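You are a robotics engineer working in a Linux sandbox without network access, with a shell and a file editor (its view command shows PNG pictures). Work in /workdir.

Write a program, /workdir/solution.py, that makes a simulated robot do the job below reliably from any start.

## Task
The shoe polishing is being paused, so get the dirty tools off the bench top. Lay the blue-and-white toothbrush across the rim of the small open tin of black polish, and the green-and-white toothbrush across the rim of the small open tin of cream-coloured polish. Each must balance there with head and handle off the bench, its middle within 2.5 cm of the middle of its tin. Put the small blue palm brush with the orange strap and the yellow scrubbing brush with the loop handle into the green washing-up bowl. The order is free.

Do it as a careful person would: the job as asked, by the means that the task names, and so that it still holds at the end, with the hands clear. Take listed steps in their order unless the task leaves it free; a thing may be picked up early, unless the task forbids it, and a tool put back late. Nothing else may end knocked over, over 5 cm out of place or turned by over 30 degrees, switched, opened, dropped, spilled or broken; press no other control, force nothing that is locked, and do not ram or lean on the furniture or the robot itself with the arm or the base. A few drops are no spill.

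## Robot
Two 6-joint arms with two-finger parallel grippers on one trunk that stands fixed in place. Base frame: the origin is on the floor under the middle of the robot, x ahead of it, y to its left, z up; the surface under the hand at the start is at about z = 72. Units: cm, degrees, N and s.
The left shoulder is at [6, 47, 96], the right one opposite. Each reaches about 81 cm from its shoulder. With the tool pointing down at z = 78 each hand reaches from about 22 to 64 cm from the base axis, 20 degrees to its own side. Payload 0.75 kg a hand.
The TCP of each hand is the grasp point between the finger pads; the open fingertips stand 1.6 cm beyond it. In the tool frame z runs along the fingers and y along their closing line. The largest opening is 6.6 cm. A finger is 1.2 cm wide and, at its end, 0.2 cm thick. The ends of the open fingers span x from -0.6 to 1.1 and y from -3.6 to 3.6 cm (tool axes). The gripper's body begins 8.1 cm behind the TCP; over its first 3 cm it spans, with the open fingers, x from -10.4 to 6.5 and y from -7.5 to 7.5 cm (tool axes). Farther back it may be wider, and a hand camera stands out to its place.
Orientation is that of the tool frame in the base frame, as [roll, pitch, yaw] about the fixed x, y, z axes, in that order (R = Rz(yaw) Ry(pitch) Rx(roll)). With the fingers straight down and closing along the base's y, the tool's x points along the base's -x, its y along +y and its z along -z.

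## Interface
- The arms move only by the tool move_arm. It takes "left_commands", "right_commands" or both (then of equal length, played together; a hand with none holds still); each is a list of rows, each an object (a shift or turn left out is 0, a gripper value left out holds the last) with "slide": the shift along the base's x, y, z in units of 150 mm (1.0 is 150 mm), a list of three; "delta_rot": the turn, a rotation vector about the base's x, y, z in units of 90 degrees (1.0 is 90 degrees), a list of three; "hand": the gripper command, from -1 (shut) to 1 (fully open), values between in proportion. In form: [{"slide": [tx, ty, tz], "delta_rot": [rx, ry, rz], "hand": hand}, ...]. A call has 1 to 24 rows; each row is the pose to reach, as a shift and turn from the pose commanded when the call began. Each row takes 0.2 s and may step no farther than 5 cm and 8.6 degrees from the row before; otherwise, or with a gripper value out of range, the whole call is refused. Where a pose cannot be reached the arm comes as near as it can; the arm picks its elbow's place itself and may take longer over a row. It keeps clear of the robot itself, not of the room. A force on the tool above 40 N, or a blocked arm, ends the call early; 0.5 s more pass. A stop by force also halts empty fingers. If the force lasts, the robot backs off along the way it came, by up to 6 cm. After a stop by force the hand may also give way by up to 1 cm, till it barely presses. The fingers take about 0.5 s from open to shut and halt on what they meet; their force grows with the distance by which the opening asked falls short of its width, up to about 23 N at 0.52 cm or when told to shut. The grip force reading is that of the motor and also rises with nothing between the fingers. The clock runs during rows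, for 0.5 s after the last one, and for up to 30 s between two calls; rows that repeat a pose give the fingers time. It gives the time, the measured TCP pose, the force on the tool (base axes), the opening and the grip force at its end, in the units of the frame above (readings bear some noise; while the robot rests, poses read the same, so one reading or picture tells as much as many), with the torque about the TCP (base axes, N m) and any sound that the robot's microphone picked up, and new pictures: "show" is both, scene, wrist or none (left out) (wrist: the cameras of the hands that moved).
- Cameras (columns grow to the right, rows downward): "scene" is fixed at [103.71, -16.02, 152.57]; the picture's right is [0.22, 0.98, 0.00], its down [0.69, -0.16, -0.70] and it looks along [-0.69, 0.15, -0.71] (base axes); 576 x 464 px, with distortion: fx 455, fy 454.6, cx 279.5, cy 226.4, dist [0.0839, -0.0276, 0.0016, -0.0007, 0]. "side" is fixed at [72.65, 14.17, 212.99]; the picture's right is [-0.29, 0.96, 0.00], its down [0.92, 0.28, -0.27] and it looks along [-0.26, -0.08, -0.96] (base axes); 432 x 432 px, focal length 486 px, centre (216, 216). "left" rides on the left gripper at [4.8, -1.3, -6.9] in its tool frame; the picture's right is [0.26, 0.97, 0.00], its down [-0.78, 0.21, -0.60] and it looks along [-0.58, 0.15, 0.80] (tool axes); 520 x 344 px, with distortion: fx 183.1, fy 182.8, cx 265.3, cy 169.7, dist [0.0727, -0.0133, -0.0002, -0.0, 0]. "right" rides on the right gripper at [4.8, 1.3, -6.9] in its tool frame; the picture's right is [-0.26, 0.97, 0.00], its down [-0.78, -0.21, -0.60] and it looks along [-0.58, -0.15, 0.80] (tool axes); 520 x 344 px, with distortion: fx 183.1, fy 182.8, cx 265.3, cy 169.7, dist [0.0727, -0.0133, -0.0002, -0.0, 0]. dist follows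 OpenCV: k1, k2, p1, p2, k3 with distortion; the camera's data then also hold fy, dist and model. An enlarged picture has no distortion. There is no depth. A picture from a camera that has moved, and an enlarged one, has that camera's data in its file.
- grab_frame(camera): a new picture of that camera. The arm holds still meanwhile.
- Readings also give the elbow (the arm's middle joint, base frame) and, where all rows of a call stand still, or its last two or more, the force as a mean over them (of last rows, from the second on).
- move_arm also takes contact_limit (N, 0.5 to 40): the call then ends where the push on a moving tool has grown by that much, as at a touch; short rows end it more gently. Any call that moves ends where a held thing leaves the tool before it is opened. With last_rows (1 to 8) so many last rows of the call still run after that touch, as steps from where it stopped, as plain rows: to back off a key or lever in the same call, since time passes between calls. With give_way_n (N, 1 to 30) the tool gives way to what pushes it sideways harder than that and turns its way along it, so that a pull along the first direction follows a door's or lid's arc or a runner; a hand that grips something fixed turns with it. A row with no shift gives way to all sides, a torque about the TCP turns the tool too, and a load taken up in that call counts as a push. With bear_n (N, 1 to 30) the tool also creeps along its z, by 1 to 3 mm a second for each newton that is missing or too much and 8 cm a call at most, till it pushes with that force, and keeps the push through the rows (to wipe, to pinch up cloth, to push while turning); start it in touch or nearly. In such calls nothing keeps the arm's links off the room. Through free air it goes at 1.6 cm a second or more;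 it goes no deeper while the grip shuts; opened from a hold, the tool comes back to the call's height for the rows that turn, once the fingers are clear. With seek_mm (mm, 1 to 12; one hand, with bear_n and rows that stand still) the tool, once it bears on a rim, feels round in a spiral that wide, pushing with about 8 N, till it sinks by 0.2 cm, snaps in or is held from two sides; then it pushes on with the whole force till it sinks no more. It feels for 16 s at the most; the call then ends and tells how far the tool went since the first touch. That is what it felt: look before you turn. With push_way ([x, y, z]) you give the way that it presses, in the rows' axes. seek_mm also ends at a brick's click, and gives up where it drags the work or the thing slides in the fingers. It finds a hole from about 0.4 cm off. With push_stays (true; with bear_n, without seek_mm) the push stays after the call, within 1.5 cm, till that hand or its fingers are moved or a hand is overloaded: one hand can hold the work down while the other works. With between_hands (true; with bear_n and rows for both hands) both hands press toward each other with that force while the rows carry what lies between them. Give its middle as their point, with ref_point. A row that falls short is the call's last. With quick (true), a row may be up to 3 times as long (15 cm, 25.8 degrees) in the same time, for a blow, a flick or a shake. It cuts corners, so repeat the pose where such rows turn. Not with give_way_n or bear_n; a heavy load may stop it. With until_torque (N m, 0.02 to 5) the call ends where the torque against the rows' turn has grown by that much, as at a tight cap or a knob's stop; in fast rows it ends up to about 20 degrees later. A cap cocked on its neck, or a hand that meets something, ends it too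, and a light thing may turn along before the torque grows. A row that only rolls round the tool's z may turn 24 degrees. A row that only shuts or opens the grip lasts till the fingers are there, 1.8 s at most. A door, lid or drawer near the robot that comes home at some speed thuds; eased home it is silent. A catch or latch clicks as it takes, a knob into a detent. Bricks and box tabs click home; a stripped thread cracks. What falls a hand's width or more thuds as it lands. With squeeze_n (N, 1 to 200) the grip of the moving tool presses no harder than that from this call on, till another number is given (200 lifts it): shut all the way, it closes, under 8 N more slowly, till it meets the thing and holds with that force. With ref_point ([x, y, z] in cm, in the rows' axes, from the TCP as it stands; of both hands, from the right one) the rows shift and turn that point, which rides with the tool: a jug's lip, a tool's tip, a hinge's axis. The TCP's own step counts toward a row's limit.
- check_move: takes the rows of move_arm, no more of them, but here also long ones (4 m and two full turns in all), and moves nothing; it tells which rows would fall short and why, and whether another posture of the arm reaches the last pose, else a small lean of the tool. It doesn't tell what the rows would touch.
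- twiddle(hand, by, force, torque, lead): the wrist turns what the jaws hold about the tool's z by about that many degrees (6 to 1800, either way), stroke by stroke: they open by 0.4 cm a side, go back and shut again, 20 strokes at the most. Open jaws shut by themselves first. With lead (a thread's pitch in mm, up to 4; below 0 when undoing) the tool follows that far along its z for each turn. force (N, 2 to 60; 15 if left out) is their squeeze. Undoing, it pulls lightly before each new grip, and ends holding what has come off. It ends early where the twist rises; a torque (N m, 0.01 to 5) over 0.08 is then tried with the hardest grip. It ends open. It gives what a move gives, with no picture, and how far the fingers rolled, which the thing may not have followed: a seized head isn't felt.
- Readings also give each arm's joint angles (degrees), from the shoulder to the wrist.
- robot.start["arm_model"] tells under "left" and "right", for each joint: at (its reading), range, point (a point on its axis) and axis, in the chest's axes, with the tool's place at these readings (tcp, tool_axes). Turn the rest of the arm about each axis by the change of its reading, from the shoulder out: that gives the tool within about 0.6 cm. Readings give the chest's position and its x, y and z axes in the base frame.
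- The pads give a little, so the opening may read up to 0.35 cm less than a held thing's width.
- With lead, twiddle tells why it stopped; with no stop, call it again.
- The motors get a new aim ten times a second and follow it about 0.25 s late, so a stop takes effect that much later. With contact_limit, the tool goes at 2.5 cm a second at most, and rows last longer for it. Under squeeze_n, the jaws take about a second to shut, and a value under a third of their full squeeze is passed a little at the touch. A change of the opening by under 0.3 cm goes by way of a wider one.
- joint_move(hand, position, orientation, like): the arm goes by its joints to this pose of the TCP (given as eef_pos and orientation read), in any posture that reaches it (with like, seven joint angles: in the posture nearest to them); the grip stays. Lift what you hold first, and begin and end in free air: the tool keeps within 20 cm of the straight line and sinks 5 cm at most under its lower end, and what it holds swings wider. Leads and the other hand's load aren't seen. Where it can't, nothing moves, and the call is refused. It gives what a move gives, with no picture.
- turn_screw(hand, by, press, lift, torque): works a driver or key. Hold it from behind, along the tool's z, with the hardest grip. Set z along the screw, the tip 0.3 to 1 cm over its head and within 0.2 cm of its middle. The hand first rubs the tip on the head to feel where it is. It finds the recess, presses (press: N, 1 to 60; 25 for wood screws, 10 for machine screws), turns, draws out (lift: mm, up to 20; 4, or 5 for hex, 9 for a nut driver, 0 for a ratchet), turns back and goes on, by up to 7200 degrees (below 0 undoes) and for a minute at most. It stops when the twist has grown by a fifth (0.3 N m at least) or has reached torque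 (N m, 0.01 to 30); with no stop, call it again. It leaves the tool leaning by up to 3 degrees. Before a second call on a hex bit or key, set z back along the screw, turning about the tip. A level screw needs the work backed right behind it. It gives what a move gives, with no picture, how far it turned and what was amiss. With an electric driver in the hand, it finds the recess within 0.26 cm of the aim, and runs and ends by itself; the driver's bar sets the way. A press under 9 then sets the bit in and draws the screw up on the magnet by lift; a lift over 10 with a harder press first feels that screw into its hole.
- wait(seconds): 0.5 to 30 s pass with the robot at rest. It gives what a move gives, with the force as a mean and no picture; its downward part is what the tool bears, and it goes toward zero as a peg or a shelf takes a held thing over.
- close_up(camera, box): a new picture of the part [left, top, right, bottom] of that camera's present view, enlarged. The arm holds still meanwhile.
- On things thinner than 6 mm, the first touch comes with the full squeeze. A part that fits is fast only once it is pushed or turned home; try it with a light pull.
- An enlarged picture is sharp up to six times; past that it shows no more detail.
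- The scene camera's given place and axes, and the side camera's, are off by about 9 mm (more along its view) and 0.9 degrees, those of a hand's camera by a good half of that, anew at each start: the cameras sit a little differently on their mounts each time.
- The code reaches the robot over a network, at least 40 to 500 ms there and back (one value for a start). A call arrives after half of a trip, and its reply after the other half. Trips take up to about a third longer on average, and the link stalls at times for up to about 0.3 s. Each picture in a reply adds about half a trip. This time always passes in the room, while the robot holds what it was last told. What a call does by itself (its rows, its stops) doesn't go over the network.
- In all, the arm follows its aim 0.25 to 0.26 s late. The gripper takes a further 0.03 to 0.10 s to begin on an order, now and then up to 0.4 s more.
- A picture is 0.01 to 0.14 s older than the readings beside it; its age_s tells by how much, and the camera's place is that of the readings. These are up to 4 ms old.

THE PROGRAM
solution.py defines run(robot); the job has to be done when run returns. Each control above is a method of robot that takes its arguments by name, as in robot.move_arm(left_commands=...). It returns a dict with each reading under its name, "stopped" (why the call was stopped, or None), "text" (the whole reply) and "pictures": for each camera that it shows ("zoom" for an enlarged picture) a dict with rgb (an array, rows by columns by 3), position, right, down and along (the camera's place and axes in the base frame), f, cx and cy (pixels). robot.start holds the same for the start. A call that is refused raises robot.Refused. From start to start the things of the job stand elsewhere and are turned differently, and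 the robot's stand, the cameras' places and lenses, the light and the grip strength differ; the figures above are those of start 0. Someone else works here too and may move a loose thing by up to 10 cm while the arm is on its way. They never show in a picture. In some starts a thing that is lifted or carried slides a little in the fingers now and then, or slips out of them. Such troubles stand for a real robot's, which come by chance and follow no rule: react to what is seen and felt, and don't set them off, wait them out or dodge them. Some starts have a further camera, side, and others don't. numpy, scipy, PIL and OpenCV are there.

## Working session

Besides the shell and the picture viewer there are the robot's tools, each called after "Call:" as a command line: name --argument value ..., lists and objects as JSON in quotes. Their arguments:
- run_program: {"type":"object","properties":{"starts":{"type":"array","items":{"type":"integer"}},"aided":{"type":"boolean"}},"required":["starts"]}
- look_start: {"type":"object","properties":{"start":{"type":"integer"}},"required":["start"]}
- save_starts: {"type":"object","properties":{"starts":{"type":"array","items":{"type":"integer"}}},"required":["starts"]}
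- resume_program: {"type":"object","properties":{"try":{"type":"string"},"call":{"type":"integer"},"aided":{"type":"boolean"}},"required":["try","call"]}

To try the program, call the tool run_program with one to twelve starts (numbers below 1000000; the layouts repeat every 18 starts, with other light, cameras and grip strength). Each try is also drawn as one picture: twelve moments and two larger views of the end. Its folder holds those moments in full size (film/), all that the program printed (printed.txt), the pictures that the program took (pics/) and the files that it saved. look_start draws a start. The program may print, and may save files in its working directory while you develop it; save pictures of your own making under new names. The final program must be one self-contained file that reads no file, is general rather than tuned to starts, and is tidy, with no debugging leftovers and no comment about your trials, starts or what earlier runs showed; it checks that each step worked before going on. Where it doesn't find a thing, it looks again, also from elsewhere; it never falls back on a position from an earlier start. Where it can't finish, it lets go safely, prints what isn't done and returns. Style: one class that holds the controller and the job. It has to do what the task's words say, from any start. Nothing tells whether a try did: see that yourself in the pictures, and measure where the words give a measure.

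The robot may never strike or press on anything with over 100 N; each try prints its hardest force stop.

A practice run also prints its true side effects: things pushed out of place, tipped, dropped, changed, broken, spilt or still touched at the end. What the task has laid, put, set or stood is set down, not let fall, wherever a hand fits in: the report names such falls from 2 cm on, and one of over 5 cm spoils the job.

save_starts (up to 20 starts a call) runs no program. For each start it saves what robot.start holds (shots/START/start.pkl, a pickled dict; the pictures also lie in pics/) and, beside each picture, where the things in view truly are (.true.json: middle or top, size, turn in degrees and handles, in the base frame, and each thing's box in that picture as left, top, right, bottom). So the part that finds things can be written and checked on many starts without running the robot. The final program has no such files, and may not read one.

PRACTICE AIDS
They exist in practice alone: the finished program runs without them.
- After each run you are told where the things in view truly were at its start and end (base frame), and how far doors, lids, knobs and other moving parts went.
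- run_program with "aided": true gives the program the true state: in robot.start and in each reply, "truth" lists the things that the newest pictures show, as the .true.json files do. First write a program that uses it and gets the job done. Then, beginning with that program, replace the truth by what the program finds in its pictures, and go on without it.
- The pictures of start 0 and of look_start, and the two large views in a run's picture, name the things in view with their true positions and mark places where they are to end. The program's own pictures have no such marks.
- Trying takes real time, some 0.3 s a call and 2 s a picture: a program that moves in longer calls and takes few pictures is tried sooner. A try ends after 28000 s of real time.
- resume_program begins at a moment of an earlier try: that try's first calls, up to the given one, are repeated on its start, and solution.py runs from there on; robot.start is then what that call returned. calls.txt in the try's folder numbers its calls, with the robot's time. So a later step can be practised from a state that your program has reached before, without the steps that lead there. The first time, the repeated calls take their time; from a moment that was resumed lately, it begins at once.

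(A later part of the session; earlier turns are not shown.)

Call:
run_program --starts '[5,6,7,8,9,10,11,12]' --aided true

```text
start 5: the program ran to its end; ended at 232 s after 154 calls; force stops 0; side effects: none; picture: runs/007_start5/film.png
truly, at the start (base frame, cm): toothbrush middle [38.7, 36.4, 72.8], turned -90.0 degrees; tin of black polish middle [53.9, 32.6, 73.0], turned 97.0 degrees; toothbrush middle [47.1, -29.5, 72.8], turned -90.0 degrees; tin of clear polish middle [57.9, -24.6, 73.0], turned -96.0 degrees; blue palm brush middle [31.9, 40.2, 73.4], turned -43.0 degrees; washing up bowl middle [41.9, -0.6, 79.5], turned 84.0 degrees; scrubbing brush middle [31.6, -38.5, 76.2], turned 44.0 degrees; shoe cleaner spray trigger middle [55.9, -48.1, 90.0], turned to -0.0 degrees (shut 0.0, open 20.0); bamboo lacing stick middle [62.0, 17.5, 72.2], turned 65.0 degrees
truly, at the end (base frame, cm): toothbrush middle [53.8, 32.1, 74.8], turned -90.0 degrees; tin of black polish middle [53.9, 32.6, 73.0], turned 97.0 degrees; toothbrush middle [58.0, -24.9, 74.8], turned -91.0 degrees; tin of clear polish middle [57.9, -24.6, 73.0], turned -96.0 degrees; blue palm brush middle [39.6, 3.7, 73.8], turned 25.0 degrees; washing up bowl middle [41.9, -0.6, 79.5], turned 84.0 degrees; scrubbing brush middle [41.2, -5.4, 76.6], turned 38.0 degrees; shoe cleaner spray trigger middle [55.9, -48.1, 90.0], turned to -0.0 degrees (shut 0.0, open 20.0); shoe cleaner spray middle [57.0, -51.0, 83.2], turned -70.0 degrees; sponge middle [60.0, -40.0, 73.6]
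truly, parts that move: shoe cleaner spray trigger turns from 0 (shut) to 20 (open) degrees: -0 at the start, -0 to -0 on the way, -0 at the end
!! #48 pick RuntimeError the scrubbing brush has moved
REVIEW []

start 6: the program ran to its end; ended at 220 s after 151 calls; force stops 0; side effects: none; picture: runs/007_start6/film.png
truly, at the start (base frame, cm): toothbrush middle [40.0, 34.9, 72.8], turned -90.0 degrees; tin of black polish middle [49.7, 24.9, 73.0], turned -149.0 degrees; toothbrush middle [40.7, -40.8, 72.8], turned -90.0 degrees; tin of clear polish middle [65.1, -23.4, 73.0], turned -32.0 degrees; blue palm brush middle [33.7, 32.4, 73.4], turned -55.0 degrees; washing up bowl middle [40.0, 0.0, 79.5], turned -90.0 degrees; scrubbing brush middle [29.2, -28.4, 76.2], turned -151.0 degrees; shoe cleaner spray trigger middle [55.9, -48.1, 90.0], turned to -0.0 degrees (shut 0.0, open 20.0)
truly, at the end (base frame, cm): toothbrush middle [48.9, 24.3, 74.8], turned -90.0 degrees; tin of black polish middle [49.6, 24.9, 73.0], turned -149.0 degrees; toothbrush middle [65.9, -23.7, 74.8], turned 0.0 degrees; tin of clear polish middle [65.1, -23.4, 73.0], turned -32.0 degrees; blue palm brush middle [39.3, 6.2, 73.8], turned -59.0 degrees; washing up bowl middle [40.0, 0.0, 79.5], turned -90.0 degrees; scrubbing brush middle [39.6, -5.5, 76.6], turned -150.0 degrees; shoe cleaner spray trigger middle [55.9, -48.1, 90.0], turned to -0.0 degrees (shut 0.0, open 20.0); shoe cleaner spray middle [57.0, -51.0, 83.2], turned -70.0 degrees; sponge middle [60.0, -40.0, 73.6]
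truly, parts that move: shoe cleaner spray trigger turns from 0 (shut) to 20 (open) degrees: -0 at the start, -0 to -0 on the way, -0 at the end
REVIEW []

start 7: the program ran to its end; ended at 284 s after 162 calls; force stops 0; side effects: none; picture: runs/007_start7/film.png
truly, at the start (base frame, cm): toothbrush middle [41.0, 34.7, 72.8], turned -90.0 degrees; tin of black polish middle [49.0, 32.5, 73.0], turned 2.0 degrees; toothbrush middle [46.8, -28.7, 72.8], turned -90.0 degrees; tin of clear polish middle [60.7, -22.6, 73.0], turned 101.0 degrees; blue palm brush middle [27.3, 35.0, 73.4], turned 147.0 degrees; washing up bowl middle [38.0, 2.0, 79.5], turned 15.0 degrees; scrubbing brush middle [30.4, -43.1, 76.2], turned -22.0 degrees; bamboo lacing stick middle [62.0, 17.5, 72.2], turned 65.0 degrees
truly, at the end (base frame, cm): toothbrush middle [48.8, 32.3, 74.8], turned -89.0 degrees; tin of black polish middle [49.0, 32.5, 73.0], turned 2.0 degrees; toothbrush middle [59.6, -22.9, 74.8], turned -121.0 degrees; tin of clear polish middle [60.2, -22.6, 73.0], turned 101.0 degrees; blue palm brush middle [44.0, 1.6, 73.8], turned -15.0 degrees; washing up bowl middle [38.0, 2.0, 79.5], turned 15.0 degrees; scrubbing brush middle [33.3, 1.5, 76.6], turned 59.0 degrees; shoe cleaner spray trigger middle [55.9, -48.1, 90.0], turned to -0.0 degrees (shut 0.0, open 20.0); shoe cleaner spray middle [57.0, -51.0, 83.2], turned -70.0 degrees; sponge middle [60.0, -40.0, 73.6]
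truly, parts that move: shoe cleaner spray trigger turns from 0 (shut) to 20 (open) degrees: -0 at the start, -0 to -0 on the way, -0 at the end
!! #9 pick RuntimeError the palm brush has moved
REVIEW []

start 8: the program ran to its end; ended at 244 s after 150 calls; force stops 0; side effects: none; picture: runs/007_start8/film.png
truly, at the start (base frame, cm): toothbrush middle [36.9, 43.8, 72.8], turned -90.0 degrees; tin of black polish middle [52.6, 36.2, 73.0], turned -59.0 degrees; toothbrush middle [40.7, -37.1, 72.8], turned -90.0 degrees; tin of clear polish middle [49.0, -20.8, 73.0], turned -65.0 degrees; blue palm brush middle [27.9, 35.2, 73.4], turned 151.0 degrees; washing up bowl middle [36.8, 5.5, 79.5], turned -179.0 degrees; scrubbing brush middle [31.6, -36.4, 76.2], turned -91.0 degrees
truly, at the end (base frame, cm): toothbrush middle [52.1, 35.6, 74.8], turned -100.0 degrees; tin of black polish middle [52.7, 36.2, 73.0], turned -60.0 degrees; toothbrush middle [49.1, -21.1, 74.8], turned -80.0 degrees; tin of clear polish middle [49.0, -20.8, 73.0], turned -65.0 degrees; blue palm brush middle [44.7, 5.1, 73.8], turned 0.0 degrees; washing up bowl middle [36.9, 5.1, 79.5], turned 180.0 degrees; scrubbing brush middle [33.7, 4.8, 76.6], turned 60.0 degrees; shoe cleaner spray trigger middle [55.9, -43.1, 90.0], turned to -0.0 degrees (shut 0.0, open 20.0); shoe cleaner spray middle [57.0, -46.0, 83.2], turned -70.0 degrees; sponge middle [60.0, -35.0, 73.6]
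truly, parts that move: shoe cleaner spray trigger turns from 0 (shut) to 20 (open) degrees: -0 at the start, -0 to -0 on the way, -0 at the end
REVIEW []

start 9: the program ran to its end; ended at 278 s after 171 calls; force stops 0; side effects: none; picture: runs/007_start9/film.png
truly, at the start (base frame, cm): toothbrush middle [45.1, 39.1, 72.8], turned -90.0 degrees; tin of black polish middle [52.0, 32.4, 73.0], turned 114.0 degrees; toothbrush middle [45.2, -28.7, 72.8], turned -90.0 degrees; tin of clear polish middle [62.4, -22.4, 73.0], turned 163.0 degrees; blue palm brush middle [36.8, 33.3, 73.4], turned 20.0 degrees; washing up bowl middle [38.2, 3.2, 79.5], turned -168.0 degrees; scrubbing brush middle [32.2, -23.1, 76.2], turned 168.0 degrees; bamboo lacing stick middle [62.0, 17.5, 72.2], turned 65.0 degrees
truly, at the end (base frame, cm): toothbrush middle [51.4, 31.7, 74.8], turned -99.0 degrees; tin of black polish middle [52.0, 32.4, 73.0], turned 114.0 degrees; toothbrush middle [63.7, -22.1, 74.8], turned -1.0 degrees; tin of clear polish middle [62.4, -22.4, 73.0], turned 163.0 degrees; blue palm brush middle [44.4, 2.4, 73.8], turned -15.0 degrees; washing up bowl middle [38.1, 3.9, 79.5], turned -166.0 degrees; scrubbing brush middle [34.1, 2.8, 76.6], turned 130.0 degrees; shoe cleaner spray trigger middle [55.9, -48.1, 90.0], turned to -0.0 degrees (shut 0.0, open 20.0); shoe cleaner spray middle [57.0, -51.0, 83.2], turned -70.0 degrees; sponge middle [60.0, -40.0, 73.6]
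truly, parts that move: shoe cleaner spray trigger turns from 0 (shut) to 20 (open) degrees: -0 at the start, -0 to -0 on the way, -0 at the end
!! #52 pick RuntimeError the scrubbing brush has moved
REVIEW []

start 10: the program ran to its end; ended at 279 s after 163 calls; force stops 0; side effects: none; picture: runs/007_start10/film.png
truly, at the start (base frame, cm): toothbrush middle [38.8, 35.0, 72.8], turned -90.0 degrees; tin of black polish middle [52.1, 21.1, 73.0], turned -49.0 degrees; toothbrush middle [50.7, -40.7, 72.8], turned -90.0 degrees; tin of clear polish middle [61.6, -22.5, 73.0], turned 26.0 degrees; blue palm brush middle [29.0, 31.4, 73.4], turned 171.0 degrees; washing up bowl middle [38.4, -0.1, 79.5], turned 178.0 degrees; scrubbing brush middle [44.0, -34.7, 76.2], turned -99.0 degrees
truly, at the end (base frame, cm): toothbrush middle [51.4, 20.5, 74.8], turned -99.0 degrees; tin of black polish middle [51.9, 21.2, 73.0], turned -49.0 degrees; toothbrush middle [62.1, -23.1, 74.8], turned -19.0 degrees; tin of clear polish middle [61.6, -22.5, 73.0], turned 26.0 degrees; blue palm brush middle [32.2, -0.5, 73.8], turned -152.0 degrees; washing up bowl middle [38.4, -0.2, 79.5], turned 178.0 degrees; scrubbing brush middle [41.0, -0.7, 76.6], turned -121.0 degrees; shoe cleaner spray trigger middle [55.9, -53.1, 90.0], turned to -0.0 degrees (shut 0.0, open 20.0); shoe cleaner spray middle [57.0, -56.0, 83.2], turned -70.0 degrees; sponge middle [60.0, -45.0, 73.6]
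truly, parts that move: shoe cleaner spray trigger turns from 0 (shut) to 20 (open) degrees: -0 at the start, -0 to -0 on the way, -0 at the end
!! #9 pick RuntimeError the palm brush has moved
REVIEW []

start 11: the program ran to its end; ended at 228 s after 155 calls; force stops 0; side effects: none; picture: runs/007_start11/film.png
truly, at the start (base frame, cm): toothbrush middle [44.3, 29.3, 72.8], turned -90.0 degrees; tin of black polish middle [57.4, 34.7, 73.0], turned -51.0 degrees; toothbrush middle [43.4, -39.3, 72.8], turned -90.0 degrees; tin of clear polish middle [57.4, -35.0, 73.0], turned 178.0 degrees; blue palm brush middle [31.0, 31.7, 73.4], turned -50.0 degrees; washing up bowl middle [45.6, -4.1, 79.5], turned 96.0 degrees; scrubbing brush middle [31.4, -47.7, 76.2], turned -96.0 degrees
truly, at the end (base frame, cm): toothbrush middle [56.9, 34.0, 74.8], turned -80.0 degrees; tin of black polish middle [57.3, 34.7, 73.0], turned -51.0 degrees; toothbrush middle [57.0, -35.6, 74.8], turned -120.0 degrees; tin of clear polish middle [57.4, -35.0, 73.0], turned 178.0 degrees; blue palm brush middle [45.9, -3.2, 73.8], turned -24.0 degrees; washing up bowl middle [45.5, -3.9, 79.5], turned 97.0 degrees; scrubbing brush middle [45.6, -10.2, 76.6], turned -24.0 degrees; shoe cleaner spray trigger middle [61.0, -53.1, 90.0], turned to -0.0 degrees (shut 0.0, open 20.0); shoe cleaner spray middle [62.0, -56.0, 83.2], turned -70.0 degrees
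truly, parts that move: shoe cleaner spray trigger turns from 0 (shut) to 20 (open) degrees: -0 at the start, -0 to -0 on the way, -0 at the end
REVIEW []

start 12: the program ran to its end; ended at 278 s after 148 calls; force stops 0; side effects: none; picture: runs/007_start12/film.png
truly, at the start (base frame, cm): toothbrush middle [40.7, 38.9, 72.8], turned -90.0 degrees; tin of black polish middle [49.0, 31.2, 73.0], turned -99.0 degrees; toothbrush middle [45.2, -25.1, 72.8], turned -90.0 degrees; tin of clear polish middle [58.4, -14.8, 73.0], turned -6.0 degrees; blue palm brush middle [30.3, 36.8, 73.4], turned 59.0 degrees; washing up bowl middle [36.7, 3.9, 79.5], turned 95.0 degrees; scrubbing brush middle [28.8, -38.2, 76.2], turned 179.0 degrees
truly, at the end (base frame, cm): toothbrush middle [48.5, 30.6, 74.8], turned -99.0 degrees; tin of black polish middle [49.0, 31.2, 73.0], turned -99.0 degrees; toothbrush middle [57.4, -15.1, 74.8], turned -160.0 degrees; tin of clear polish middle [58.4, -14.8, 73.0], turned -6.0 degrees; blue palm brush middle [34.9, 8.1, 73.8], turned 34.0 degrees; washing up bowl middle [36.7, 3.9, 79.5], turned 95.0 degrees; scrubbing brush middle [37.2, -0.8, 76.6], turned -131.0 degrees; shoe cleaner spray trigger middle [50.9, -43.1, 90.0], turned to -0.0 degrees (shut 0.0, open 20.0); shoe cleaner spray middle [52.0, -46.0, 83.2], turned -70.0 degrees; sponge middle [55.0, -35.0, 73.6]
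truly, parts that move: shoe cleaner spray trigger turns from 0 (shut) to 20 (open) degrees: -0 at the start, -0 to -0 on the way, -0 at the end
REVIEW []
```

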